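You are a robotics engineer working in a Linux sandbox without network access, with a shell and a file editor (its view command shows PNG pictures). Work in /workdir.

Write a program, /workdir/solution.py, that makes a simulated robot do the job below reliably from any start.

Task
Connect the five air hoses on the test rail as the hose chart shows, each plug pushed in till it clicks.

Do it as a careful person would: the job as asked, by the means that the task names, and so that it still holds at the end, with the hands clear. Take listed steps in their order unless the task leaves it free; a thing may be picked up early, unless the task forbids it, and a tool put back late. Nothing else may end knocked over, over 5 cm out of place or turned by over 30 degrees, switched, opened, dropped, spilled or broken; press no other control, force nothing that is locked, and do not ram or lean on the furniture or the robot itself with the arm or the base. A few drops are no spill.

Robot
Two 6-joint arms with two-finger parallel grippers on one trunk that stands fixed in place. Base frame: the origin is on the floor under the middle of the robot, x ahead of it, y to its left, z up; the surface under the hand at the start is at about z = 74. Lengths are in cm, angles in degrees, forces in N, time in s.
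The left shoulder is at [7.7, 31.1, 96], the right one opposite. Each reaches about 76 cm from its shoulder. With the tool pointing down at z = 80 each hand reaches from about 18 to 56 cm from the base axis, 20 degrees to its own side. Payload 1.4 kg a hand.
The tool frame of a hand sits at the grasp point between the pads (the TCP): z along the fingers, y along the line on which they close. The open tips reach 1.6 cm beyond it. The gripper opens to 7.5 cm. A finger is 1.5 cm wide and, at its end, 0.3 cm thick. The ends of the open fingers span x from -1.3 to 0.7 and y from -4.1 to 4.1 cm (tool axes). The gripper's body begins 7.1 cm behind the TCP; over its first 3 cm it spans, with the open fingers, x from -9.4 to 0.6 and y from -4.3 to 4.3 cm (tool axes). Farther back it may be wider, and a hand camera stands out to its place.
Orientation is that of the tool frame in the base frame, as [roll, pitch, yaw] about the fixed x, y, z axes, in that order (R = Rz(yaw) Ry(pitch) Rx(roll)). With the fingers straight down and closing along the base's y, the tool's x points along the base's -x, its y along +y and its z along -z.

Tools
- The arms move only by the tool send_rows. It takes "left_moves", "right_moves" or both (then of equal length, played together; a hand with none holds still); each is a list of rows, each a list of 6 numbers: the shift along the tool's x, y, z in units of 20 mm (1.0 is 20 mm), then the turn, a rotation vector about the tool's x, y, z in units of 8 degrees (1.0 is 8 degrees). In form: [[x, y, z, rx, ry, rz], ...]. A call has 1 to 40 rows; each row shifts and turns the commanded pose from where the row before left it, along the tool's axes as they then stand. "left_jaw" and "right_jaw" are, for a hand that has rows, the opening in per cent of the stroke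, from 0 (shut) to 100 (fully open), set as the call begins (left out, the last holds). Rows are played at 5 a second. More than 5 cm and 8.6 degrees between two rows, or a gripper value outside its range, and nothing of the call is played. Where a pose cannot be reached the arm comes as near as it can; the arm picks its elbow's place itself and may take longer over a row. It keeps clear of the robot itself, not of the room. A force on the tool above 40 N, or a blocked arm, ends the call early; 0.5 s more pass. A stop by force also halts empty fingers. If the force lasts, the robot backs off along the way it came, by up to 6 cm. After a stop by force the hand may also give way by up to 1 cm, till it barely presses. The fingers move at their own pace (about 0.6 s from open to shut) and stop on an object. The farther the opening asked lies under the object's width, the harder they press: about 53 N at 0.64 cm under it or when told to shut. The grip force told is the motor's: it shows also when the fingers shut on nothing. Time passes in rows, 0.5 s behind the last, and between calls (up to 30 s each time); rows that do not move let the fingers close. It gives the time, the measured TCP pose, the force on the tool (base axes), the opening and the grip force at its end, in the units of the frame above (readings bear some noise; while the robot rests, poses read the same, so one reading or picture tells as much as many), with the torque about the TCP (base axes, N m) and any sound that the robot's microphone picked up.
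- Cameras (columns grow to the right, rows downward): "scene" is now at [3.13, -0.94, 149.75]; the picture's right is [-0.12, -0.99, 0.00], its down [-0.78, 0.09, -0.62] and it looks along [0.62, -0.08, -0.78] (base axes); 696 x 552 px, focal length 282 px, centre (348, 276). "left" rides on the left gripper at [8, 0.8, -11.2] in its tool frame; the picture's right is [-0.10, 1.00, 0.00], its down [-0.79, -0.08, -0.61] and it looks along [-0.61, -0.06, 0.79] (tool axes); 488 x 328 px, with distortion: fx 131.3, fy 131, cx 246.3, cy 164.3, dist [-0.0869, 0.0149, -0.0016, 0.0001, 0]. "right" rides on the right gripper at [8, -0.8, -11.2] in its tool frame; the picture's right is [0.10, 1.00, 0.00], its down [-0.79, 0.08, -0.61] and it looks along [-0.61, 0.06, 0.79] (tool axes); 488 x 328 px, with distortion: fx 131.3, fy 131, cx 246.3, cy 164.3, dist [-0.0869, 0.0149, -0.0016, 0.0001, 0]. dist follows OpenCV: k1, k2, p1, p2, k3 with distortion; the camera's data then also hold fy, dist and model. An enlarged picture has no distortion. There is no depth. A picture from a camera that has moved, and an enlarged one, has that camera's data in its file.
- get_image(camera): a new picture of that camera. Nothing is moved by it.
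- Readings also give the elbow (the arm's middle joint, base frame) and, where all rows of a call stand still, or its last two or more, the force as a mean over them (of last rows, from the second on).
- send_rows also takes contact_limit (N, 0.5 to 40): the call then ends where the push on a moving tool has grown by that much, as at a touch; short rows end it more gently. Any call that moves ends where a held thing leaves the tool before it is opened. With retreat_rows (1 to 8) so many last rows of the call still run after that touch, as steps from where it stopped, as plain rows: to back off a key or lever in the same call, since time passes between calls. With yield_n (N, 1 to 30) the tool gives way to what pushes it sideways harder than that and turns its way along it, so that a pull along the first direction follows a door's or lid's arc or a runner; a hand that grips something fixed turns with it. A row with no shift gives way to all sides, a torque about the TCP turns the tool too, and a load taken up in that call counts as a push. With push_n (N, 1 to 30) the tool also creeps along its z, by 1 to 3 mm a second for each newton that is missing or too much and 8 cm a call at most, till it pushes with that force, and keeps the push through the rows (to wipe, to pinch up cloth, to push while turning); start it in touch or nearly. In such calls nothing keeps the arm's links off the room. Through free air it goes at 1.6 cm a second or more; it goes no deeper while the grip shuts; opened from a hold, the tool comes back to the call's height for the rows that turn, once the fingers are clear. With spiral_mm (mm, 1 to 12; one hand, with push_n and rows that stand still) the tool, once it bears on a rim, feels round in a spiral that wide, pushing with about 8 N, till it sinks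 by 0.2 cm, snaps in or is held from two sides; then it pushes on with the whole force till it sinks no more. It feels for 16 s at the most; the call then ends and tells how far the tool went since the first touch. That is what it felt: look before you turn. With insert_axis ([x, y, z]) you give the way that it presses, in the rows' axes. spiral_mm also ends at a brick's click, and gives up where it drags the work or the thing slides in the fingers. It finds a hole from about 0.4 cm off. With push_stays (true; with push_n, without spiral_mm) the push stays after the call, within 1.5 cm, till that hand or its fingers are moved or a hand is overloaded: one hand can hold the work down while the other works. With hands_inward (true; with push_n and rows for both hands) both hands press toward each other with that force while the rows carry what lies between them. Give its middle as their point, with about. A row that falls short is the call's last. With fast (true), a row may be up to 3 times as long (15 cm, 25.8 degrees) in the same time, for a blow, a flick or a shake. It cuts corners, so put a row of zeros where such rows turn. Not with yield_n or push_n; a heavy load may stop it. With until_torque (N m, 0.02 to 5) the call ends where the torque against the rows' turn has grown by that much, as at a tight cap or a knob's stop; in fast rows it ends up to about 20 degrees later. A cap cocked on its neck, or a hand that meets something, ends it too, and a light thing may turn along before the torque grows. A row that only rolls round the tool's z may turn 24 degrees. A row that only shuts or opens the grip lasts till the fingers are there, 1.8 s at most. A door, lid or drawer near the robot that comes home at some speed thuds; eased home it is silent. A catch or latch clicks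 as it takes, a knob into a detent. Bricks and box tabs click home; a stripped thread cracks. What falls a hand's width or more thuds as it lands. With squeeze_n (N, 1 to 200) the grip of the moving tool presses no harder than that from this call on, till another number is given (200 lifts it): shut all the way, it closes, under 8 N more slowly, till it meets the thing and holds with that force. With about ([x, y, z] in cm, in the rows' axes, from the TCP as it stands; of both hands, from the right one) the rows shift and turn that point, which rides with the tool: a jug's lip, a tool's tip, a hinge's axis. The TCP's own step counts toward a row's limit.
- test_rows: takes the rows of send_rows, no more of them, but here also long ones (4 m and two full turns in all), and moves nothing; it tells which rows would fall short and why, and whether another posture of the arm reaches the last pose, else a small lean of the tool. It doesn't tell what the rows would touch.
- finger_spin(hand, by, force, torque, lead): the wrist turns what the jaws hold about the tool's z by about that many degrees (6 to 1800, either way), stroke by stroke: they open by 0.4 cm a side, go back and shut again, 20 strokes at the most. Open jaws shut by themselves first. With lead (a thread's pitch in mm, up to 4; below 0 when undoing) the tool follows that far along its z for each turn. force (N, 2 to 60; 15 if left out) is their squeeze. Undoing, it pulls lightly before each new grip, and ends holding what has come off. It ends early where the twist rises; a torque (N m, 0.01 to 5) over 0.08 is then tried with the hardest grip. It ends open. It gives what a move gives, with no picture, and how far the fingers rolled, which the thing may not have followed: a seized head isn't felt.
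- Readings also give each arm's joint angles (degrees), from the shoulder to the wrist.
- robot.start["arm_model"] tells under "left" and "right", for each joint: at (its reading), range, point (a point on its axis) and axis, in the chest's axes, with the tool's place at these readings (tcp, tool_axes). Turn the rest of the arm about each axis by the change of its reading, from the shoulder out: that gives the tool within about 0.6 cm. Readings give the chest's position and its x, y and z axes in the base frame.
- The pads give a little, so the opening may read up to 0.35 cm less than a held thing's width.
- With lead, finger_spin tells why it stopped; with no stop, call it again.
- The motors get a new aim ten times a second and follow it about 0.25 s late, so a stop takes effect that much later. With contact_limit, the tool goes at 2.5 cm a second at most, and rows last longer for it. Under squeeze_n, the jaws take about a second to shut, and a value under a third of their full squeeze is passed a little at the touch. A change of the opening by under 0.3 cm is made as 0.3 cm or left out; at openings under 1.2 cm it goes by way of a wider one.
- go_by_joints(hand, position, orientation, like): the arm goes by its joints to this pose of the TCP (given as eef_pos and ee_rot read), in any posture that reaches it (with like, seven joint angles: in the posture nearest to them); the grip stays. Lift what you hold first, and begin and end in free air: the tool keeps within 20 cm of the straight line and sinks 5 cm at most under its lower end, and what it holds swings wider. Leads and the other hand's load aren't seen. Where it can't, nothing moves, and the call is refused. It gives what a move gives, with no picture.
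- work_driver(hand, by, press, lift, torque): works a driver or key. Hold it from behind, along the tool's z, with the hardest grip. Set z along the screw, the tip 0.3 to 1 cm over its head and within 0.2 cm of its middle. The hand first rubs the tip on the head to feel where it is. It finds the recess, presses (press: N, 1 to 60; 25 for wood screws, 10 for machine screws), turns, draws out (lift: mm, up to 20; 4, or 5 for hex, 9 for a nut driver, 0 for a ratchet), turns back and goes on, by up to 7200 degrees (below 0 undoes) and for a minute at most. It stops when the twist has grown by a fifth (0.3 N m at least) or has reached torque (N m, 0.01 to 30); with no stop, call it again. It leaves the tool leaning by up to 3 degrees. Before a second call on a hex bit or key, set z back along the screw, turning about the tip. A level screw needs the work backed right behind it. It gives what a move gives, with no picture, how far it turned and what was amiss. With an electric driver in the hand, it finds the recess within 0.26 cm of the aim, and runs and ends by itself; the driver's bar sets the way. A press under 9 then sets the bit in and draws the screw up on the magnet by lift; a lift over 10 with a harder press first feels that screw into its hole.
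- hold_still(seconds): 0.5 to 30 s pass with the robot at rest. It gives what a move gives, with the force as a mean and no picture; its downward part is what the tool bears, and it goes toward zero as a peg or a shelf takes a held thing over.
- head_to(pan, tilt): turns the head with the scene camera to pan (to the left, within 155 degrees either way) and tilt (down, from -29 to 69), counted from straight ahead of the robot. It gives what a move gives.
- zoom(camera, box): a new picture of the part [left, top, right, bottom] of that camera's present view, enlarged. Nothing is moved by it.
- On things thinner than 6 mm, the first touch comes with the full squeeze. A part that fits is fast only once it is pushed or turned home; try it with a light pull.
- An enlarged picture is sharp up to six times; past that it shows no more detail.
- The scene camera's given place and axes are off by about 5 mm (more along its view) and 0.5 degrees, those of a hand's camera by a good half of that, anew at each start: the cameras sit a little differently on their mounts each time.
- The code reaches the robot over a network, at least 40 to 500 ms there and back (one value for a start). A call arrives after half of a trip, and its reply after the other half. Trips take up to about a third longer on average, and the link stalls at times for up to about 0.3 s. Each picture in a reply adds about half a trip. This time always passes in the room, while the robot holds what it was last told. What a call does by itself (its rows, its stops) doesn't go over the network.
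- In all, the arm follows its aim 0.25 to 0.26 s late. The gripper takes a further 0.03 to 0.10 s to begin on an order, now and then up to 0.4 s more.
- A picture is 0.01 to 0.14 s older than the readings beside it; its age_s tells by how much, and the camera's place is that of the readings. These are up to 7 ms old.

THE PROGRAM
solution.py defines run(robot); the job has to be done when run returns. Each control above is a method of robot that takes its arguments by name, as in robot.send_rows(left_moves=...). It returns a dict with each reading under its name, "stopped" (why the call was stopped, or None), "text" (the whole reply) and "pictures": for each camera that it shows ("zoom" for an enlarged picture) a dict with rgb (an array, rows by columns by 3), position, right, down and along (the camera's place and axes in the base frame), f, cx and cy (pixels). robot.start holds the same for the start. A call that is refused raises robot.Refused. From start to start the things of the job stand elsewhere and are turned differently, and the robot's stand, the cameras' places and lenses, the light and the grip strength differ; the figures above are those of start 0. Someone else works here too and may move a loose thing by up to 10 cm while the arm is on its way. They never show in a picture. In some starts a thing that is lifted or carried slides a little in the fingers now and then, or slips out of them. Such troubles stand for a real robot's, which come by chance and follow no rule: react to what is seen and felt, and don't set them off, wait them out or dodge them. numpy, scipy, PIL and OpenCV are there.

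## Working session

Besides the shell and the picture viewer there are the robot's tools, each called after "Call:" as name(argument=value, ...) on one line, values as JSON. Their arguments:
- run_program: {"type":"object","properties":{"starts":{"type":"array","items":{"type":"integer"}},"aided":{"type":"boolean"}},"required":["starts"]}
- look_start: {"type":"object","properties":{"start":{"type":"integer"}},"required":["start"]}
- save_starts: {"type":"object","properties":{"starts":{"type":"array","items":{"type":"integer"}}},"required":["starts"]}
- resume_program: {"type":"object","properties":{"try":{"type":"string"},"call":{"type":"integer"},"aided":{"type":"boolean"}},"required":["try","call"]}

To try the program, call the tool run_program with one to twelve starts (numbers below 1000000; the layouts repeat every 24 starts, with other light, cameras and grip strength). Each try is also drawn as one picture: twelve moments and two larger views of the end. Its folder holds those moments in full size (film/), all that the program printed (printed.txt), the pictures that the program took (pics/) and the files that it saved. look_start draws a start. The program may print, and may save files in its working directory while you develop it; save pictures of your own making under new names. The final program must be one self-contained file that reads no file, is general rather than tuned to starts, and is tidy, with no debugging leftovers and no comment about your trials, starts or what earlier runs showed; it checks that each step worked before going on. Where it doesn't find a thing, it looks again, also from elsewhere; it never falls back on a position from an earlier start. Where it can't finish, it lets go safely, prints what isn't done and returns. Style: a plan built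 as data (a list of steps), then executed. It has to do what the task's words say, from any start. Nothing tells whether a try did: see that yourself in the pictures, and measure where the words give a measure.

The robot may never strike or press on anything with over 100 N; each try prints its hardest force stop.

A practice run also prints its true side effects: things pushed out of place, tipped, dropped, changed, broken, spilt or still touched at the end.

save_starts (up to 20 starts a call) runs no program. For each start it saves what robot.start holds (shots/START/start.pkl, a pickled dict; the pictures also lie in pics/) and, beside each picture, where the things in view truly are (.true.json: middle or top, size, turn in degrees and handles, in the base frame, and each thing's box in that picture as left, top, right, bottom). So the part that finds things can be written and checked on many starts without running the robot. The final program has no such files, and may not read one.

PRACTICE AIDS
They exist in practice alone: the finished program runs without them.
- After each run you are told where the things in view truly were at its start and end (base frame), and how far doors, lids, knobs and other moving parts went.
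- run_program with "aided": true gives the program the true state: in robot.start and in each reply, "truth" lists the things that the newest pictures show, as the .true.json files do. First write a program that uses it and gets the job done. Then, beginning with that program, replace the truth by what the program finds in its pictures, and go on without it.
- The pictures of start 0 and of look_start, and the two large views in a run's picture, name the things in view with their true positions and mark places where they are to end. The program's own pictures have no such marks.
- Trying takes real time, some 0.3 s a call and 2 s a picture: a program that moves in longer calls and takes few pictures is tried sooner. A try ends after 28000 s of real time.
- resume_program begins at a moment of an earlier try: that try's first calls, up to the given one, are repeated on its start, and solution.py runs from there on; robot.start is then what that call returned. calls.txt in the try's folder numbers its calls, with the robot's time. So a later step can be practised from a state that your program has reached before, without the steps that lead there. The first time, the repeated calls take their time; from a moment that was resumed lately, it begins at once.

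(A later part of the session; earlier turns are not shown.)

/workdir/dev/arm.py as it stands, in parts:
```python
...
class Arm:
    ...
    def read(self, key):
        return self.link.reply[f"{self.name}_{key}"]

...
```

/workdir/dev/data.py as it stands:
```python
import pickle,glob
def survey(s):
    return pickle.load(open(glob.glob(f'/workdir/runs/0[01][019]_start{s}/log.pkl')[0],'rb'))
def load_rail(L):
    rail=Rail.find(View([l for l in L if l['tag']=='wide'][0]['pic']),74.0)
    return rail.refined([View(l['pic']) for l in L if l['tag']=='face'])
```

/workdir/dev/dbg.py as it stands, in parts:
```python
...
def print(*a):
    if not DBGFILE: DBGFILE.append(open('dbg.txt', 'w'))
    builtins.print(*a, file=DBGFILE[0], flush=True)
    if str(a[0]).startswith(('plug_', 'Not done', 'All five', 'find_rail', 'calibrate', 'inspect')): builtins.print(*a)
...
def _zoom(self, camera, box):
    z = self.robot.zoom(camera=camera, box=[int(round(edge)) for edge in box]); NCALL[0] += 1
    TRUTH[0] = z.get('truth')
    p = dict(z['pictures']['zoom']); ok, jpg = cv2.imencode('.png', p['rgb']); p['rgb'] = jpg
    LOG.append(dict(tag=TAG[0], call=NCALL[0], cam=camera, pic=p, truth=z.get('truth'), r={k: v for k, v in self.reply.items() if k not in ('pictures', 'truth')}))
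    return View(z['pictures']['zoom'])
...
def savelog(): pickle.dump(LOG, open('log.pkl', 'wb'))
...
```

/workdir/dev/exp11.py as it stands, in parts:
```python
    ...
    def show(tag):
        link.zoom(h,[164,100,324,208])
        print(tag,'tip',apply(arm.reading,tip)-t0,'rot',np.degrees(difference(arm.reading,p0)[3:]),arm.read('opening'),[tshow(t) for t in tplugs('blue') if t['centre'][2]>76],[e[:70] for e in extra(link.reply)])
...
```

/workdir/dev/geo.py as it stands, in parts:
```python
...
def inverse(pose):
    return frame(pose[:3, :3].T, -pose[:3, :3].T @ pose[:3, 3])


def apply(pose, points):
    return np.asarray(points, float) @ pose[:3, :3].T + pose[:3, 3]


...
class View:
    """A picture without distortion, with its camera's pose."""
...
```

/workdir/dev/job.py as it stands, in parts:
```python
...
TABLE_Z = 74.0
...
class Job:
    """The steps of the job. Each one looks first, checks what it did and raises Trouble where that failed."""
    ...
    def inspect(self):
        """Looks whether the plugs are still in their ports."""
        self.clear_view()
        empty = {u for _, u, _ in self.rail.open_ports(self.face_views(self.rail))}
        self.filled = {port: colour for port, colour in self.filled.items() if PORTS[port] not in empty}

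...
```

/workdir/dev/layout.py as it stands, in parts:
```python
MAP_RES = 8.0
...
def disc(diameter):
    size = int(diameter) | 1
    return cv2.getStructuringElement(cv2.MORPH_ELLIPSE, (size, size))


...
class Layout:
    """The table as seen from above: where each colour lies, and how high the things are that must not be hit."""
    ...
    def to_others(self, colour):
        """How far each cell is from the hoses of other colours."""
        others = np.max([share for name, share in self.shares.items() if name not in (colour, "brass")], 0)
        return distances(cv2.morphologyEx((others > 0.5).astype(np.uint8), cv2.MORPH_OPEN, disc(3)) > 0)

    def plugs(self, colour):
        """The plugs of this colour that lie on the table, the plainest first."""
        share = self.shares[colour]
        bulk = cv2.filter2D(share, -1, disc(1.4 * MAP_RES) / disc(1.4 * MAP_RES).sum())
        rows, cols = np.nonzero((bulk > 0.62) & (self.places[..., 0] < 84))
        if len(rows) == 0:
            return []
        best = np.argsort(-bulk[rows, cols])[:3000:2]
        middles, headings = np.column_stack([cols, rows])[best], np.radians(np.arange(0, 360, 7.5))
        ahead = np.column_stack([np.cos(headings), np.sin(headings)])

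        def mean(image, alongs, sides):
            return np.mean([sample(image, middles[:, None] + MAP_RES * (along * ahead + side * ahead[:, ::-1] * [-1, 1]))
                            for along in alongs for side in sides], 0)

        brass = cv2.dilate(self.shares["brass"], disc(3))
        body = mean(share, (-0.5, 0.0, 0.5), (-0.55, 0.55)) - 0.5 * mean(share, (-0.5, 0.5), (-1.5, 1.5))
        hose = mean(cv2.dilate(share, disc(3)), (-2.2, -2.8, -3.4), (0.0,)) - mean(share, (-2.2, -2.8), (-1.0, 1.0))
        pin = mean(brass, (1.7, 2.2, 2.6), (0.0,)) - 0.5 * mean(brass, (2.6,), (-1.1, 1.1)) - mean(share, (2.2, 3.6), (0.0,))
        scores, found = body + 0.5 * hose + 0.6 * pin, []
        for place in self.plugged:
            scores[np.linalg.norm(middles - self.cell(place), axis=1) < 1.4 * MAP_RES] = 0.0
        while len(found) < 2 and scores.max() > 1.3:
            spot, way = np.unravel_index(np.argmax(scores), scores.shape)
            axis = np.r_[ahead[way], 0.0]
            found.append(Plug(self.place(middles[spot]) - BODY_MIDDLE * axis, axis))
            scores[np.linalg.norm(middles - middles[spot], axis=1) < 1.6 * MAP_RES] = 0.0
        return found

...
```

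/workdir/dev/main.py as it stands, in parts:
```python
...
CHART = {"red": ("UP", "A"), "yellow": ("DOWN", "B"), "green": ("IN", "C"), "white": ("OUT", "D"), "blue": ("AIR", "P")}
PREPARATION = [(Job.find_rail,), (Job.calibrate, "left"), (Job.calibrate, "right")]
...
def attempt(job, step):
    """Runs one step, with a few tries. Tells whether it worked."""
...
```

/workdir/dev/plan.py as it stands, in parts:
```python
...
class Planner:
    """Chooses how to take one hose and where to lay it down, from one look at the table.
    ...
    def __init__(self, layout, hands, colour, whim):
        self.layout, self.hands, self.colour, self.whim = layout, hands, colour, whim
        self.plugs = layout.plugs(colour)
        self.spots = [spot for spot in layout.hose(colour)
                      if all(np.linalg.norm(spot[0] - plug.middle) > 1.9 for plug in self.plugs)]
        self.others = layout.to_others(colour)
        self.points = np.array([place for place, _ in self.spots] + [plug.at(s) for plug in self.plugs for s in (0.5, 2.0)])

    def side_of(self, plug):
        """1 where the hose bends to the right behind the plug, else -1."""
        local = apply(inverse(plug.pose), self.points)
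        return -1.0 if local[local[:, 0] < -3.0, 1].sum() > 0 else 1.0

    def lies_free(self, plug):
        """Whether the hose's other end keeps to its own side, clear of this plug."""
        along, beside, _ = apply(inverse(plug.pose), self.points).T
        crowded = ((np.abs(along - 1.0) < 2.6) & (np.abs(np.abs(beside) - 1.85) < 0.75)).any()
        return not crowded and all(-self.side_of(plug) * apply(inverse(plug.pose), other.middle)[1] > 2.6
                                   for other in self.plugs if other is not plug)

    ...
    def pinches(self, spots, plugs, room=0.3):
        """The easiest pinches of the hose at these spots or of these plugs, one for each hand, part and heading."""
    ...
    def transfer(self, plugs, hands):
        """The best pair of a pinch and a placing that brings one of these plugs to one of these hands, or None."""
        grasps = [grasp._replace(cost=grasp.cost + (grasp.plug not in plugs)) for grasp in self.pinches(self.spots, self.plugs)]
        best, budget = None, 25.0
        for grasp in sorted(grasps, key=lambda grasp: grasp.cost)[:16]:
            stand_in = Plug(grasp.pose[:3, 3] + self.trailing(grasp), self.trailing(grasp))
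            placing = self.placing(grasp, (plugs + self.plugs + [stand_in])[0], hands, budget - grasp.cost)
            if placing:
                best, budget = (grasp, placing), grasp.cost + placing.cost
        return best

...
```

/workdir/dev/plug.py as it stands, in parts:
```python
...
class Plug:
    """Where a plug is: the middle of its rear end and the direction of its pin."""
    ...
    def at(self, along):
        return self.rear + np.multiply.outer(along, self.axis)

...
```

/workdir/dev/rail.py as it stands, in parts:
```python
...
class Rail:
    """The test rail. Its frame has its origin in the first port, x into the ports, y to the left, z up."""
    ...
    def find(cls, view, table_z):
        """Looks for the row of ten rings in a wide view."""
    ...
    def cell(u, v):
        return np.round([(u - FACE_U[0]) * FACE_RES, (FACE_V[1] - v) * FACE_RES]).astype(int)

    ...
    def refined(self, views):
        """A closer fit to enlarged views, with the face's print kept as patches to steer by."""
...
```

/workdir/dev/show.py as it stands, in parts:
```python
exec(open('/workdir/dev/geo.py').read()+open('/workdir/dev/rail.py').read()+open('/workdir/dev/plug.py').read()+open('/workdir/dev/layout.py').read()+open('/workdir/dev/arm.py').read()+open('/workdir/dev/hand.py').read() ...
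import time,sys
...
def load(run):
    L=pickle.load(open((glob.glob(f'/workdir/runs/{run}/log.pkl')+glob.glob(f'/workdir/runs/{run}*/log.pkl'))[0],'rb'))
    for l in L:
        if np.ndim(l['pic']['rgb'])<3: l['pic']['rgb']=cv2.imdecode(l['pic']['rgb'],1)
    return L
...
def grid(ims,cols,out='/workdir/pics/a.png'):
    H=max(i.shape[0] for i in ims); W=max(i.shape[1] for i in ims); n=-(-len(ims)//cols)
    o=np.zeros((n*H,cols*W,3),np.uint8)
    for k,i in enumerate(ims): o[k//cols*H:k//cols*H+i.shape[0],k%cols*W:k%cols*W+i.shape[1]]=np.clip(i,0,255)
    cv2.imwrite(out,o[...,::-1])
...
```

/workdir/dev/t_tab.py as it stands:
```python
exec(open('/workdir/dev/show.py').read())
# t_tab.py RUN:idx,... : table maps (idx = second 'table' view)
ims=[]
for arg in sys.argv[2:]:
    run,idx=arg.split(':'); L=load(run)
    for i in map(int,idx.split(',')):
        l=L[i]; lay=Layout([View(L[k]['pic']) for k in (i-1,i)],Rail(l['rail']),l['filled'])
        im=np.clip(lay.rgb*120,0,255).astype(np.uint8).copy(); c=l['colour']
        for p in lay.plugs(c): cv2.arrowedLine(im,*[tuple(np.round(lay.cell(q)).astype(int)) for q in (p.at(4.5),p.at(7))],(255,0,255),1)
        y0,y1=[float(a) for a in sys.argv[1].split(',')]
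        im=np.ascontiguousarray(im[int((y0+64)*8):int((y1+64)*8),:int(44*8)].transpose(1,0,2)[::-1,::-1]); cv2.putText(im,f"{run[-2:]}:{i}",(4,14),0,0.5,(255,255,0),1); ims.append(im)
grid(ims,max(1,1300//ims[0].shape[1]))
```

View /workdir/pics/a.png

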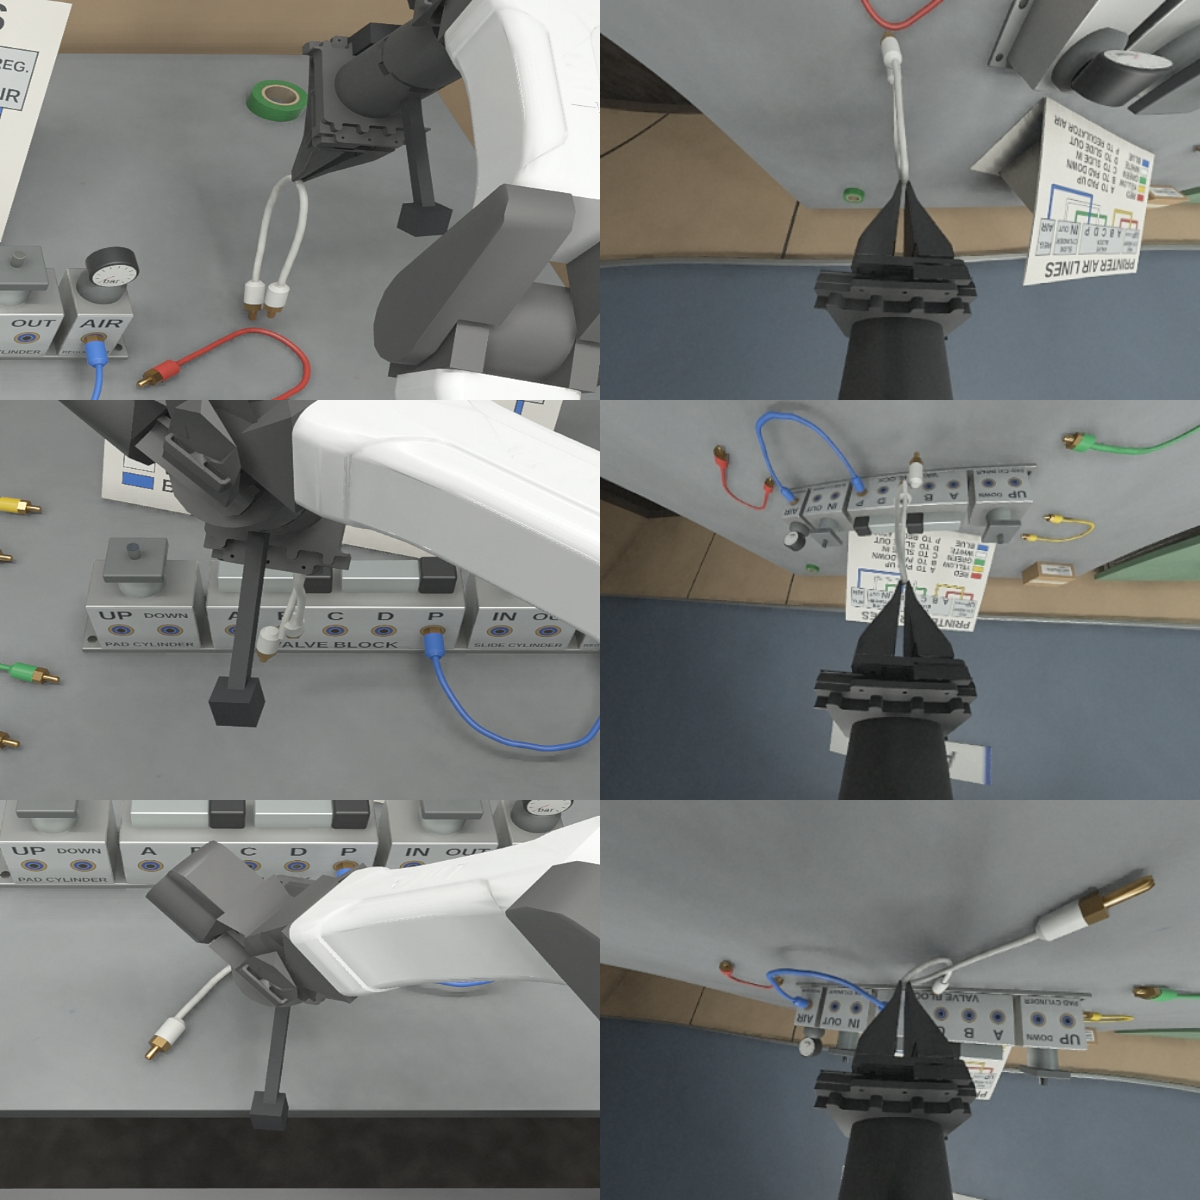

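```bash
cd /workdir; cat dev/exp23.py; cat dev/b.sh; cat dev/final.sh; cat dev/dbg*.py 2>/dev/null | head -150; ls dev | tr '\n' ' '; ls runs/*/log.pkl | wc -l; ls runs/*/log.pkl | cut -d/ -f2 | tr '\n' ' '; df -h /workdir | tail -1
```

```text
exec(open('/workdir/dev/exp20.py').read())
SRC, CALL, STEPS = eval(open('/workdir/dev/resume.txt').read())
def run(robot):
    L = pickle.load(open(f'/workdir/runs/{SRC}/log.pkl', 'rb'))
    for l in L: l['pic']['rgb'] = cv2.imdecode(l['pic']['rgb'], 1)
    if 'arm_model' not in robot.start:
        robot.start['arm_model'] = pickle.load(open('/workdir/shots/0/start.pkl', 'rb'))['arm_model']
    job = Job(robot)
    S = [View(l['pic']) for l in L[:4]]
    job.rail = Rail.find(S[-4], TABLE_Z).refined(S[-3:]); job.table_z = job.rail.table_z
    job.filled = dict([l for l in L if 'filled' in l and l['call'] <= CALL][-1]['filled'])
    del L
    try:
        for step in PREPARATION[1:]: attempt(job, step)
        for name, colour in STEPS: attempt(job, (getattr(Job, name), colour, *CHART[colour]))
        job.inspect()
    finally: savelog()
cd /workdir/dev; ./mk.sh geo.py rail.py plug.py layout.py arm.py hand.py plan.py job.py main.py dbg.py ${1:-exp20.py}; cd ..; python -c "import solution"; date
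cd /workdir/dev; cat geo.py rail.py plug.py layout.py arm.py hand.py plan.py job.py main.py | grep -v DEBUG > /workdir/solution.py; cd ..; python -c "import solution"; cp solution.py dev/final_$(date +%H%M).py; date


import pickle, time
np.set_printoptions(precision=2, suppress=True, linewidth=170)
LOG = []
import builtins
DBGFILE = []
def print(*a):
    if not DBGFILE: DBGFILE.append(open('dbg.txt', 'w'))
    builtins.print(*a, file=DBGFILE[0], flush=True)
    if str(a[0]).startswith(('plug_', 'Not done', 'All five', 'find_rail', 'calibrate', 'inspect')): builtins.print(*a)
TRUTH = [None]
TAG = ['']
_call = Link.call
NCALL = [0]
def extra(r):
    return [l[:200] for l in r['text'].split('\n') if l.strip() and not l.startswith(('time_s','left_','right_','chest','head','stops so far','left joints','right joints'))]
def call(self, name, **a):
    r = _call(self, name, **a); NCALL[0] += 1
    if name == 'send_rows' and extra(r): print('   !', extra(r))
    return r
Link.call = call
_pic = Link.picture
def pic(self, camera):
    NCALL[0] += 1
    return _pic(self, camera)
Link.picture = pic
def _zoom(self, camera, box):
    z = self.robot.zoom(camera=camera, box=[int(round(edge)) for edge in box]); NCALL[0] += 1
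    TRUTH[0] = z.get('truth')
    p = dict(z['pictures']['zoom']); ok, jpg = cv2.imencode('.png', p['rgb']); p['rgb'] = jpg
    LOG.append(dict(tag=TAG[0], call=NCALL[0], cam=camera, pic=p, truth=z.get('truth'), r={k: v for k, v in self.reply.items() if k not in ('pictures', 'truth')}))
    return View(z['pictures']['zoom'])
Link.zoom = _zoom
def tplugs(col):
    return [t for t in TRUTH[0] or [] if t['name'] == col + ' plug']
def tshow(t): return f"{t['centre']} {wrap(t['yaw']+90):.0f} {t['tilt']}"
def tnear(col, p):
    T = tplugs(col)
    return tshow(min(T, key=lambda t: np.linalg.norm(t['centre'] - p.at(2.15)))) if T else ''
def pshow(p): return f"{p.at(2.15)} {p.heading:.0f} {90 + np.degrees(np.arcsin(p.axis[2])):.0f}"
def savelog(): pickle.dump(LOG, open('log.pkl', 'wb'))
_see = Hand.see_plug
def see(self, colour, guess, reach, doubts):
    TAG[0] = f"lying {colour}"
    tool = self.true_pose()
    try: return _see(self, colour, guess, reach, doubts)
    finally:
        p, q = DEBUG['plug'], DEBUG['seen']
        LOG[-1].update(tool=tool, reading=self.reading, mount=self.mount_shift.copy(), guess=(guess.rear, guess.axis), fit=(p.rear, p.axis), reach=reach, doubts=doubts, seen=q)
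        d = apply(inverse(guess.pose), p.middle)
        print(f" [{len(LOG)-1}] {TAG[0]} q{q:.2f} d{d} {pshow(p)} | {tnear(colour, p)}")
        TAG[0] = ''
Hand.see_plug = see
_sh = Hand.see_hose
def seehose(self, colour, points, place):
    TAG[0] = f"hose {colour}"; r = None
    try:
        r = _sh(self, colour, points, place); return r
    finally:
        TAG[0] = ''; LOG[-1].update(tool=self.true_pose(), reading=self.reading, mount=self.mount_shift.copy(), points=points, place=place, shift=r)
        print(f" [{len(LOG)-1}] hose score {DEBUG['hose']:.2f} shift {r}")
Hand.see_hose = seehose
_sf = Hand.see_fingers
def seef(self):
    TAG[0] = 'fingers'; r = _sf(self); TAG[0] = ''; print(f" [{len(LOG)-1}] fingers", self.name, r, tool_axes(0, 40) @ self.mount_shift); return r
Hand.see_fingers = seef
_co = Hand.close_on
def co(self, w):
    try: _co(self, w)
    finally: print('   closed', self.read('opening'), 'miss', *DEBUG.pop('miss', []), self.read('contact_force'))
Hand.close_on = co
_fit = fit_plug
def fit_plug(*a, **k):
    r = _fit(*a, **k); DEBUG['plug'], DEBUG['seen'] = r; return r
_held = Hand.see_held
def seeh(self, colour, reach, swing):
    TAG[0] = f"held {colour}"; tool = self.true_pose(); g = self.held.carried(tool)
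    try: _held(self, colour, reach, swing)
    finally:
        TAG[0] = ''; p = self.held.carried(tool)
        LOG[-1].update(tool=tool, reading=self.reading, mount=self.mount_shift.copy(), guess=(g.rear, g.axis), fit=(p.rear, p.axis), reach=reach, seen=DEBUG['seen'])
        d = apply(inverse(g.pose), p.tip) - apply(inverse(g.pose), g.tip)
        T = self.pose_with_tip(frame(np.eye(3), [PLUG_LENGTH, 0, 0]))
        if reach > 0.7 or np.abs(d).max() > 0.15 or DEBUG['seen'] < 0.6 or DEBUG['score'] < 0.4:
            print(f" [{len(LOG)-1}] held q{DEBUG['seen']:.2f} sc{DEBUG['score']:.2f} r{DEBUG['roll']:.0f}/{DEBUG['own']:.0f} d{d} s{T[0,3]:.2f} a{T[2,3]:.2f} t{np.degrees(np.arccos(-T[2,2])):.0f} {pshow(p)} | {tnear(colour, p)}")
Hand.see_held = seeh
_rail = Hand.see_rail
def seer(self, rail, point, m):
    TAG[0] = 'rail'; before = self.true_pose(); ok = _rail(self, rail, point, m); TAG[0] = ''
    e = difference(self.true_pose(), before)
    LOG[-1].update(tool=before, reading=self.reading, mount=self.mount_shift.copy(), after=self.true_pose())
    if not ok or np.abs(e[:3]).max() > 0.3 or np.abs(e[3:]).max() > 0.03: print(f" [{len(LOG)-1}] rail", ok, e[:3], np.degrees(e[3:]))
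    return ok
Hand.see_rail = seer
_tip = Job.tip_place
def tip(self, hand, colour, u, *a):
    p = _tip(self, hand, colour, u, *a); w = hand.held.carried(hand.true_pose())
    print(f" c{NCALL[0]} tip {p} hd {w.heading - self.rail.heading:.1f} p {np.degrees(np.arcsin(w.axis[2])):.1f} | {tnear(colour, w)}")
    return p
Job.tip_place = tip
def gshow(g): return f"{g.hand.name} {'plug' if g.plug else 'hose'} at {np.round(g.pose[:3,3],1)} hd {wrap(heading_of(g.pose[:3,1])-90):.0f} tilt {np.degrees(np.arccos(-g.pose[2,2])):.0f} open {g.opening:.1f} cost {g.cost:.1f}"
_grip = Job.grip
def grip(self, g, colour, *a):
    print(f"c{NCALL[0]} TAKE {colour} {gshow(g)} |", [tshow(t) for t in tplugs(colour)], *a)
    _grip(self, g, colour, *a)
Job.grip = grip
_tr = Job.transfer
def tr(self, planner, pair, lying=True):
    if pair: print(f"c{NCALL[0]} TRANSFER {gshow(pair[0])} -> {gshow(pair[1])[10:]} trail {planner.trailing(pair[0])[:2]} |", [tshow(t) for t in tplugs(planner.colour)])
    _tr(self, planner, pair, lying)
Job.transfer = tr
_fh = Job.find_hose
def fh(self, colour):
    TAG[0] = 'table'; r = _fh(self, colour); TAG[0] = ''; LOG[-1].update(filled=dict(self.filled), rail=self.rail.pose, colour=colour)
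    print(f"c{NCALL[0]} [{len(LOG)-1}] FOUND {colour}", [pshow(p) + f" s{r.side_of(p):.0f} {'free' if r.lies_free(p) else 'TANGLED'}" for p in r.plugs], len(r.spots), 'spots', f"t={self.link.reply['time_s']:.0f}")
    return r
Job.find_hose = fh
_fr = Job.find_rail
def fr(self):
    TAG[0] = 'survey'; _fr(self); TAG[0] = ''; LOG[-1].update(rail=self.rail.pose); print('RAIL', self.rail.pose[:3,3], f'{self.rail.heading:.1f}')
Job.find_rail = fr
an1.py an2.py an3.py an4.py an5.py arm.py b.sh base.py data.py dbg.py exp1.py exp10.py exp11.py exp12.py exp2.py exp20.py exp21.py exp22.py exp23.py exp24.py exp3.py exp4.py exp5.py exp6.py exp7.py exp8.py exp9.py final.sh final_1431.py geo.py grips.sh hand.py hand_v1.py job.py job_v1.py job_v2.py layout.py main.py mk.sh plan.py plan_v1.py plan_v2.py plug.py plug_old.py plug_v2.py plug_v3.py plug_v4.py rail.py rd.sh resume.txt show.py t_029.py t_aff.py t_aim.py t_air.py t_ch.py t_col.py t_crop.py t_depth.py t_elbow.py t_entry.py t_fing.py t_free.py t_held.py t_hose.py t_hose2.py t_ins.py t_kink.py t_lay.py t_lock.py t_lying.py t_m.py t_maps.py t_none.py t_nose.py t_p2.py t_pics.py t_pitch.py t_plan.py t_plug.py t_rail.py t_raw.py t_reach.py t_ring.py t_ring2.py t_shape.py t_tab.py t_touch.py t_v.py t_warp.py t_why.py 86
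005_start3 006_start3 007_start3 008_start3 009_start0 010_start1 010_start10 010_start11 010_start12 010_start2 010_start3 010_start4 010_start5 010_start6 010_start7 010_start8 010_start9 011_start13 011_start14 011_start15 011_start16 011_start17 011_start18 011_start19 011_start20 011_start21 011_start22 011_start23 012_start3 014_start3 015_start3 016_start3 017_start3 023_start3 026_start3 027_start3 028_start3 030_start24 030_start25 030_start29 030_start3 031_start1 031_start10 031_start20 031_start3 034_start26 034_start27 034_start33 034_start39 034_start46 034_start49 035_start48 035_start52 035_start53 035_start54 035_start55 035_start56 035_start59 035_start60 036_start48 036_start61 036_start62 036_start64 036_start65 036_start66 036_start67 036_start68 036_start69 036_start71 038_start68 039_start62 040_start53 040_start62 040_start68 040_start70 041_start70 042_start73 042_start74 042_start75 042_start79 042_start81 042_start82 042_start87 042_start88 042_start91 042_start94 /dev/vda        252G  7.3G   74G   9% /
```

```bash
cd /workdir; cat > dev/t_cross.py <<'E'
exec(open('/workdir/dev/show.py').read())
import os
out=[]
for f in sorted(glob.glob('/workdir/runs/0[34]*/log.pkl')):
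    run=f.split('/')[-2]; L=pickle.load(open(f,'rb'))
    for i,l in enumerate(L):
        if l['tag']=='table' and 'colour' in l:
            vs=[]
            for k in (i-1,i):
                p=dict(L[k]['pic']); p['rgb']=cv2.imdecode(p['rgb'],1); vs.append(View(p))
            lay=Layout(vs,Rail(l['rail']),l['filled']); c=l['colour']
            pl=Planner(lay,[],c,0)
            if not len(pl.points): continue
            mid=lay.cell(pl.points.mean(0)).astype(int); x0,y0=np.clip(mid-130,0,[576-260,1024-260])
            out.append(dict(run=run,i=i,colour=c,filled=l['filled'],share=lay.shares[c][y0:y0+260,x0:x0+260].astype(np.float16),rgb=np.clip(lay.rgb[y0:y0+260,x0:x0+260]*120,0,255).astype(np.uint8),
                 origin=(x0,y0),plugs=[(p.rear,p.axis) for p in pl.plugs],spots=pl.spots,free=[pl.lies_free(p) for p in pl.plugs],sides=[pl.side_of(p) for p in pl.plugs]))
    print(run,len(out),end='; ',flush=True)
pickle.dump(out,open('/workdir/dev/tables.pkl','wb'))
E
time python3 dev/t_cross.py
```

```text
030_start24 16; 030_start25 31; 030_start29 51; 030_start3 67; 031_start1 82; 031_start10 95; 031_start20 115; 031_start3 131; 034_start26 145; 034_start27 160; 034_start33 183; 034_start39 204; 034_start46 223; 034_start49 239; 035_start48 260; 035_start52 274; 035_start53 290; 035_start54 306; 035_start55 321; 035_start56 336; 035_start59 351; 035_start60 367; 036_start48 382; 036_start61 396; 036_start62 421; 036_start64 436; 036_start65 450; 036_start66 464; 036_start67 479; 036_start68 502; 036_start69 516; 036_start71 532; 038_start68 534; 039_start62 535; 040_start53 554; 040_start62 574; 040_start68 597; 040_start70 634; 041_start70 637; 042_start73 652; 042_start74 666; 042_start75 681; 042_start79 695; 042_start81 710; 042_start82 725; 042_start87 739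; 042_start88 754; 042_start91 770; 042_start94 787; 
real	5m33.368s
user	5m32.039s
sys	0m5.678s
```

```bash
cd /workdir; cat > dev/t_cross2.py <<'E'
exec(open('/workdir/dev/show.py').read())
T=pickle.load(open('/workdir/dev/tables.pkl','rb'))
def hole(t,thr=0.35,d=3):
    share=t['share'].astype(np.float32)
    mask=cv2.dilate((share>thr).astype(np.uint8),disc(d))
    cs,h=cv2.findContours(mask,cv2.RETR_CCOMP,cv2.CHAIN_APPROX_NONE)
    best=0
    for c,hh in zip(cs,h[0] if h is not None else []):
        if hh[3]>=0 and cv2.arcLength(cs[hh[3]],True)>25*MAP_RES: best=max(best,cv2.contourArea(c)/MAP_RES**2)
    return best
ims=[]
for t in T:
    a=hole(t); loose=t['colour'] not in t['filled'].values()
    if a>0.3 or (loose and t['free'] and not all(t['free'])):
        im=np.ascontiguousarray(t['rgb'].transpose(1,0,2)[::-1,::-1][40:220,40:220])
        cv2.putText(im,f"{t['run'][1:3]}_{t['run'][9:]}:{t['i']} {a:.1f} {'L' if loose else 'P'} {[int(x) for x in t['free']]}",(2,12),0,0.38,(255,255,0),1); ims.append(im)
print(len(ims), sum(t['colour'] not in t['filled'].values() for t in T)); grid(ims[:42],7)
E
python3 dev/t_cross2.py
```

```text
31 485
```

View /workdir/pics/a.png

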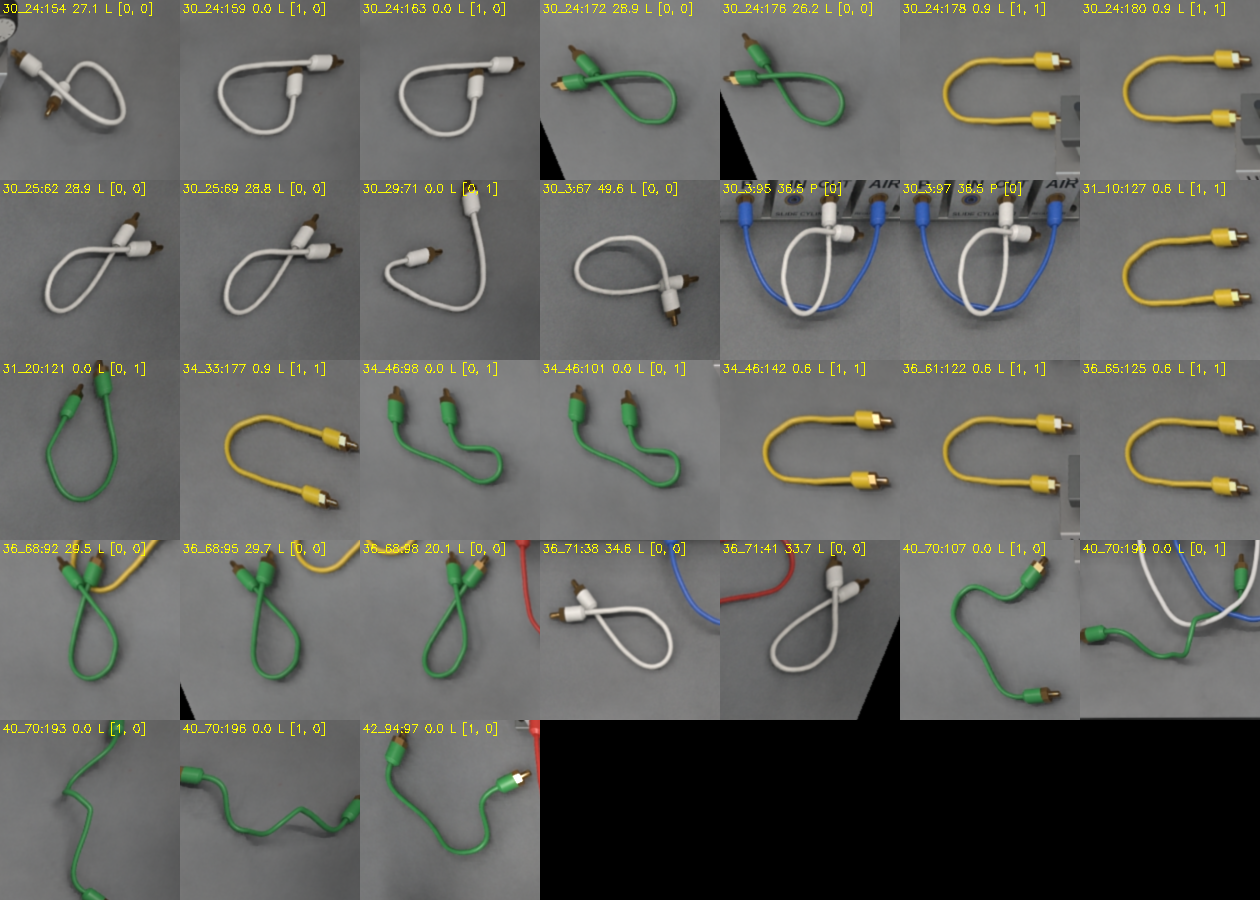

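```bash
cd /workdir; cat dev/rd.sh; for r in "030_start24 white" "030_start24 green" "030_start25 white" "036_start68 green" "036_start71 white"; do set -- $r; echo "== $r"; W=175 bash dev/rd.sh $1 | grep -A3 -E "FOUND $2" | grep -E "FOUND $2|TRANSFER|TAKE|plug_" | cut -c1-170 | head -9; done
```

```text
# rd.sh RUN_START [pattern]  : brief log
grep -v "^   ! \['stops so far[^']*'\]$" /workdir/runs/$1/dbg.txt | sed "s/, 'stops so far[^']*'//; s/'stops so far[^']*', //; s/  */ /g" | cut -c1-${W:-175}
== 030_start24 white
== 030_start24 green
== 030_start25 white
== 036_start68 green
c260 [89] FOUND green ['[55.48 29.08 74.03] -128 90 s-1 free'] 18 spots t=546
c260 TRANSFER left hose at [57.7 32.4 74.7] hd -82 tilt 40 open 5.2 cost 5.4 -> at [44.5 40.5 74.7] hd 38 tilt 40 open 5.2 cost 0.5 trail [-6.9 -9.82] | ['[54.6, 28.5, 74
c277 [92] FOUND green ['[50.8 42.89 74.03] 38 90 s-1 TANGLED', '[51.2 39.41 74.03] -15 90 s1 TANGLED'] 21 spots t=588
c277 TRANSFER left hose at [39.6 42.6 74.9] hd 12 tilt 15 open 3.6 cost 1.5 -> at [35.5 48. 74.9] hd 12 tilt 15 open 3.6 cost 0.7 trail [16.3 -1.28] | ['[49.7, 42.0, 75.4
c294 [95] FOUND green ['[47.95 46.28 74.03] -15 90 s1 TANGLED', '[47.05 49.52 74.03] 38 90 s-1 TANGLED'] 19 spots t=625
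c294 TRANSFER left hose at [40. 43.2 74.9] hd 28 tilt 15 open 3.6 cost 1.5 -> at [37. 30. 74.9] hd 4 tilt 15 open 3.6 cost 1.0 trail [12.08 6.47] | ['[46.3, 48.9, 74.8] 4
c311 [98] FOUND green ['[45.97 31.36 74.03] 7 90 s-1 TANGLED', '[45.42 28.61 74.03] -38 90 s1 TANGLED'] 18 spots t=662
c311 TRANSFER left hose at [34.3 35.3 74.8] hd 16 tilt 0 open 3.6 cost 1.6 -> at [37. 45. 74.8] hd -20 tilt 0 open 3.6 cost 1.1 trail [16.03 -7. ] | ['[45.3, 31.0, 74.9] 
c330 [101] FOUND green ['[46.64 35.08 74.03] -53 90 s1 free', '[42.23 32.15 74.03] -45 90 s-1 free'] 21 spots t=702
== 036_start71 white
c92 [35] FOUND white ['[ 51.38 -34.15 74.39] 90 90 s1 free', '[ 59. -35.02 74.39] 90 90 s-1 free'] 20 spots t=171
c92 TRANSFER right hose at [ 54.4 -48.1 75.1] hd 22 tilt 40 open 3.6 cost 1.9 -> at [35.5 -6. 75.1] hd 10 tilt 40 open 3.6 cost 2.0 trail [ 0.89 17.98] | ['[51.5, -33.6, 
c109 [38] FOUND white ['[39.25 6.72 74.39] 90 90 s-1 TANGLED', '[41.55 5.02 74.39] 38 90 s1 TANGLED'] 20 spots t=218
c109 TRANSFER right hose at [37. 1.5 75.1] hd 36 tilt 40 open 3.6 cost 1.7 -> at [ 40. -48. 75.1] hd -60 tilt 40 open 3.6 cost 1.2 trail [6.89 9.82] | ['[41.8, 5.3, 74.8]
c126 [41] FOUND white ['[ 44.23 -50.88 74.39] 0 90 s-1 TANGLED', '[ 42.05 -53.61 74.39] -60 90 s1 TANGLED'] 19 spots t=264
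c126 TRANSFER right plug at [ 43. -50.9 75.2] hd 0 tilt 30 open 4.0 cost 0.8 -> at [ 40. -48. 75.2] hd -24 tilt 30 open 4.0 cost 1.4 trail [3. 5.32] | ['[41.7, -52.7, 74.
c143 [44] FOUND white ['[ 41.04 -47.95 74.39] -22 90 s-1 free', '[ 43.97 -37.11 74.39] -8 90 s1 free'] 20 spots t=297
c143 TAKE white right plug at [ 39.5 -47.3 75.1] hd -22 tilt 40 open 3.6 cost 0.3 | ['[43.8, -36.8, 75.0] -9 81', '[40.8, -47.5, 74.8] -25 90']
c178 [57] FOUND white ['[40.35 -2.52 74.39] 45 90 s1 free'] 20 spots t=375grep: /workdir/runs/030_start24/dbg.txt: No such file or directory
grep: /workdir/runs/030_start24/dbg.txt: No such file or directory
grep: /workdir/runs/030_start25/dbg.txt: No such file or directory
```

```bash
cd /workdir; python3 - <<'E'
import glob,re,collections
C=collections.Counter()
for f in sorted(glob.glob('runs/0[34]*/dbg.txt')):
    run=f.split('/')[1]
    if run[:3] in('038','039','040','041'): continue
    L=open(f).read().split('\n')
    for i,l in enumerate(L):
        if 'TRANSFER' in l:
            kind='plug' if ' plug at' in l else 'hose'
            res='?'
            for m in L[i+1:]:
                if m.startswith('plug_'): res='ERR '+m.split(': ')[1][:30]; break
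                if 'FOUND' in m:
                    res='tangled' if 'TANGLED' in m else 'ok'
                    nxt=L[L.index(m)+1]
                    if res=='ok' and 'TRANSFER' in nxt: res='ok, again'
                    break
            C[(run[:3]>='042',kind,res)]+=1
for k in sorted(C): print(k,C[k])
E
cat > dev/t_side.py <<'E'
exec(open('/workdir/dev/show.py').read())
T=pickle.load(open('/workdir/dev/tables.pkl','rb')); ims=[]
for t in T:
    if t['colour'] in t['filled'].values(): continue
    plugs=[Plug(*p) for p in t['plugs']]
    pts=np.array([place for place,_ in t['spots']]+[p.at(s) for p in plugs for s in (0.5,2.0)])
    new=[]
    for p in plugs:
        along,beside,_=apply(inverse(p.pose),pts).T
        new.append(-1.0 if beside@np.minimum(along+3,0)**3<0 else 1.0)
    if new!=t['sides']:
        im=np.ascontiguousarray(t['rgb'].transpose(1,0,2)[::-1,::-1][40:220,40:220])
        cv2.putText(im,f"{t['run'][1:3]}_{t['run'][9:]}:{t['i']} {[int(s) for s in t['sides']]}>{[int(s) for s in new]}",(2,12),0,0.36,(255,255,0),1); ims.append(im)
print(len(ims)); ims and grid(ims,7)
E
python3 dev/t_side.py
```

```text
(False, 'hose', 'ERR the fingers did not close on i') 3
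(False, 'hose', 'ERR the free plug does not come to') 2
(False, 'hose', 'ERR the hose is not where it was') 1
(False, 'hose', 'ERR the left arm fell short') 1
(False, 'hose', 'ERR the plug does not come to lie ') 1
(False, 'hose', 'ok') 64
(False, 'hose', 'ok, again') 8
(False, 'hose', 'tangled') 6
(False, 'plug', 'ERR the fingers did not close on i') 1
(False, 'plug', 'ok') 29
(False, 'plug', 'tangled') 1
(True, 'hose', 'ERR the fingers did not close on i') 1
(True, 'hose', 'ERR the left arm stopped') 1
(True, 'hose', 'ok') 24
(True, 'hose', 'ok, again') 1
(True, 'hose', 'tangled') 1
(True, 'plug', 'ok') 13
(True, 'plug', 'ok, again') 1
5
```

View /workdir/pics/a.png

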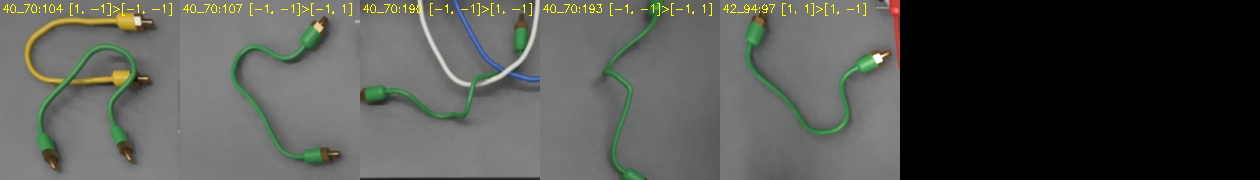

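```bash
cd /workdir; python3 - <<'E'
import re
def sub(f,a,b):
    s=open(f).read(); assert s.count(a)==1,(f,a); open(f,'w').write(s.replace(a,b))
sub('dev/layout.py','''    def plugs(self, colour):
''','''    def is_crossed(self, colour):
        """Whether the hose of this colour crosses itself, so that it rings in a piece of the table."""
        mask = cv2.dilate((self.shares[colour] > 0.35).astype(np.uint8), disc(3))
        contours, family = cv2.findContours(mask, cv2.RETR_CCOMP, cv2.CHAIN_APPROX_NONE)
        holes = [(contour, contours[family[0, i, 3]]) for i, contour in enumerate(contours) if family[0, i, 3] >= 0]
        return any(cv2.contourArea(hole) > 3.0 * MAP_RES ** 2 and cv2.arcLength(rim, True) > 25.0 * MAP_RES
                   for hole, rim in holes)

    def plugs(self, colour):
''')
sub('dev/plan.py','''        self.others = layout.to_others(colour)
''','''        self.others, self.crossed = layout.to_others(colour), layout.is_crossed(colour)
''')
sub('dev/plan.py','''        crowded = ((np.abs(along - 1.0) < 2.6)''','''        crowded = self.crossed or ((np.abs(along - 1.0) < 2.6)''')
sub('dev/plan.py','''        """The best pair of a pinch and a placing that brings one of these plugs to one of these hands, or None."""
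        grasps = [grasp._replace(cost=grasp.cost + (grasp.plug not in plugs)) for grasp in self.pinches(self.spots, self.plugs)]
''','''        """The best pair of a pinch and a placing that brings one of these plugs to one of these hands, or None.

        A crossed hose is best lifted by a plug, as it then falls open.
        """
        grasps = [grasp._replace(cost=grasp.cost + (grasp.plug not in plugs) + 8.0 * (self.crossed and not grasp.plug))
                  for grasp in self.pinches(self.spots, self.plugs)]
''')
E
cat dev/exp20.py; cat > dev/exp25.py <<'E'


import json, glob
SRC, FILLED, STEPS = eval(open('/workdir/dev/resume.txt').read())
def run(robot):
    if 'arm_model' not in robot.start:
        robot.start['arm_model'] = pickle.load(open('/workdir/shots/0/start.pkl', 'rb'))['arm_model']
    job = Job(robot)
    S = []
    for n in (5, 6, 7, 8):
        p = json.load(open(f'/workdir/runs/{SRC}/pics/{n:03d}_zoom.json')); p['rgb'] = cv2.imread(f'/workdir/runs/{SRC}/pics/{n:03d}_zoom.png')[..., ::-1].copy()
        S.append(View(p))
    job.rail = Rail.find(S[-4], TABLE_Z).refined(S[-3:]); job.table_z = job.rail.table_z
    job.filled = dict(FILLED)
    try:
        for step in PREPARATION[1:]: attempt(job, step)
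        for name, colour in STEPS: attempt(job, (getattr(Job, name), colour, *CHART[colour]))
        job.inspect()
    finally: savelog()
E
echo "'043_start110', {'AIR':'blue','P':'blue'}, [('plug_first','white'),('plug_second','white')]" > dev/resume.txt; bash dev/b.sh exp25.py
```

```text
TRIES, ROUNDS = 3, 2
_run = run
_ji = Job.__init__
JOB = []
def ji(self, robot): _ji(self, robot); JOB.append(self)
Job.__init__ = ji
_insp = Job.inspect
def insp(self):
    TAG[0] = 'final'; _insp(self); TAG[0] = ''; LOG[-1].update(filled=dict(self.filled), rail=self.rail.pose)
    print('INSPECT', len(self.filled), 'time', self.link.reply['time_s'], 100 * self.rail.warp)
Job.inspect = insp
def run(robot):
    try: _run(robot)
    finally: savelog()
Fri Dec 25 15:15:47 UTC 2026
```

Call:
resume_program(try="043_start110", call=104, aided=true)

```text
start 110: the program ran to its end; ended at 828 s after 303 calls; force stops 0; side effects: none; picture: runs/047_start110/film.png
truly, at the start (base frame, cm): red air hose middle [48.1, -41.7, 74.5]; red plug middle [40.3, -36.5, 74.8], turned 32.0 degrees; red plug middle [46.7, -32.4, 74.8], turned 33.0 degrees; yellow air hose middle [67.0, 38.4, 74.5]; yellow plug middle [69.0, 29.2, 74.8], turned 168.0 degrees; yellow plug middle [61.5, 30.8, 74.8], turned 168.0 degrees; green air hose middle [44.8, 33.2, 74.5]; green plug middle [45.8, 23.9, 74.8], turned 163.0 degrees; green plug middle [38.6, 26.1, 74.8], turned 163.0 degrees; white air hose middle [64.6, -38.0, 74.5]; white plug middle [65.6, -28.6, 74.8], turned 18.0 degrees; blue air hose middle [33.9, -10.8, 74.5]; blue plug middle [43.0, -8.3, 74.8], turned -99.0 degrees; blue plug middle [41.8, -15.8, 74.8], turned -99.0 degrees
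truly, at the end (base frame, cm): red air hose middle [48.1, -41.7, 74.5]; red plug middle [40.3, -36.5, 74.8], turned 32.0 degrees; red plug middle [46.7, -32.4, 74.8], turned 33.0 degrees; yellow air hose middle [67.0, 38.4, 74.5]; yellow plug middle [69.0, 29.2, 74.8], turned 168.0 degrees; yellow plug middle [61.5, 30.8, 74.8], turned 168.0 degrees; green air hose middle [44.8, 33.2, 74.5]; green plug middle [45.8, 23.9, 74.8], turned 163.0 degrees; green plug middle [38.6, 26.1, 74.8], turned 163.0 degrees; white air hose middle [34.5, 0.2, 74.9]; white plug middle [40.8, 4.1, 74.8], turned -59.0 degrees; white plug middle [32.3, 9.8, 74.9], turned 20.0 degrees; blue air hose middle [40.2, -18.3, 77.8]; blue plug middle [48.1, -10.5, 78.5], turned -89.0 degrees; blue plug middle [48.0, -26.3, 78.5], turned -92.0 degrees
plug_first white OUT D: the plug does not come to lie within reach
plug_first white OUT D: the plug does not come to lie within reach
plug_first white OUT D: the plug does not come to lie within reach
plug_first white OUT D: the plug does not come to lie within reach
```

```bash
cd /workdir; W=200 bash dev/rd.sh 047_start110 | grep -E "FOUND|TRANSFER|TAKE|plug_" | head -16; cd dev; python3 t_tab.py -30,35 047_start110:$(W=200 bash rd.sh 047_start110 | grep FOUND | head -12 | sed 's/.*\[\([0-9]*\)\] FOUND.*/\1/' | paste -sd,)
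```

```text
c20 [5] FOUND white ['[46.29 -1.42 75.1 ] 23 90 s-1 TANGLED', '[36.2 5.24 75.1 ] 120 90 s-1 TANGLED'] 20 spots t=211
c20 TRANSFER right plug at [44.7 -2.1 75.7] hd 22 tilt 47 open 4.0 cost 2.7 -> at [41.5 -1.5 75.7] hd 22 tilt 47 open 4.0 cost 0.7 trail [0.74 6.06] | ['[46.0, -2.3, 74.8] 20 90', '[35.7, 4.7, 74.9] 1
c37 [8] FOUND white ['[41.66 -0.17 75.1 ] 23 90 s-1 TANGLED', '[32.67 5.91 75.1 ] 112 90 s-1 TANGLED'] 20 spots t=248
c37 TRANSFER right plug at [40.3 -0.7 75.8] hd 22 tilt 40 open 4.0 cost 0.8 -> at [41.5 -1.5 75.8] hd 34 tilt 40 open 4.0 cost 0.6 trail [0.74 6.06] | ['[41.2, -1.2, 74.8] 23 90', '[32.0, 5.4, 74.9] 1
c54 [11] FOUND white ['[41.42 0.02 75.1 ] 38 90 s-1 TANGLED', '[31.36 4.17 75.1 ] 128 90 s-1 TANGLED'] 20 spots t=285
c54 TRANSFER right plug at [40.2 -0.9 75.8] hd 38 tilt 40 open 4.0 cost 0.8 -> at [41.5 -1.5 75.8] hd 38 tilt 40 open 4.0 cost 0.6 trail [-0.86 6.05] | ['[40.9, -1.0, 74.8] 36 90', '[30.8, 3.4, 74.9] 
c71 [14] FOUND white ['[41.42 0.02 75.1 ] 38 90 s-1 TANGLED', '[31.73 3.8 75.1 ] 128 90 s-1 TANGLED'] 19 spots t=322
c71 TRANSFER right plug at [40.2 -0.9 75.8] hd 38 tilt 40 open 4.0 cost 0.8 -> at [41.5 0. 75.8] hd 38 tilt 40 open 4.0 cost 0.5 trail [-0.86 6.05] | ['[41.0, -1.1, 74.8] 38 90', '[31.2, 3.2, 74.9] 12
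plug_first white OUT D: the plug does not come to lie within reach
c90 [17] FOUND white ['[41.8 1.27 75.1 ] 38 90 s-1 TANGLED', '[31.98 5.55 75.1 ] 128 90 s-1 TANGLED'] 19 spots t=363
c90 TRANSFER right plug at [40.8 0.5 75.9] hd 38 tilt 30 open 4.0 cost 1.2 -> at [41.5 -1.5 75.9] hd 38 tilt 30 open 4.0 cost 0.7 trail [-0.86 6.05] | ['[41.5, 0.4, 74.8] 36 90', '[31.4, 4.9, 74.9] 12
c107 [20] FOUND white ['[42.17 0.02 75.1 ] 38 90 s-1 TANGLED', '[31.23 4.05 75.1 ] 128 90 s-1 TANGLED'] 20 spots t=400
c107 TRANSFER right plug at [41.2 -0.7 75.9] hd 38 tilt 30 open 4.0 cost 1.3 -> at [41.5 -3. 75.9] hd 26 tilt 30 open 4.0 cost 0.9 trail [-0.86 6.05] | ['[41.6, -1.0, 74.8] 37 90', '[30.8, 3.1, 74.9] 
c124 [23] FOUND white ['[41.61 -1.58 75.1 ] 30 90 s-1 TANGLED', '[32.2 3.86 75.1 ] 120 90 s-1 TANGLED'] 20 spots t=436
c124 TRANSFER right plug at [40.6 -2.2 75.9] hd 30 tilt 30 open 4.0 cost 1.2 -> at [41.5 -3. 75.9] hd 30 tilt 30 open 4.0 cost 0.7 trail [-0.06 6.11] | ['[41.2, -2.6, 74.8] 27 90', '[31.6, 3.4, 74.9] 
c141 [26] FOUND white ['[41.74 -1.58 75.1 ] 30 90 s-1 TANGLED', '[32.7 3.61 75.1 ] 120 90 s-1 TANGLED'] 21 spots t=473
```

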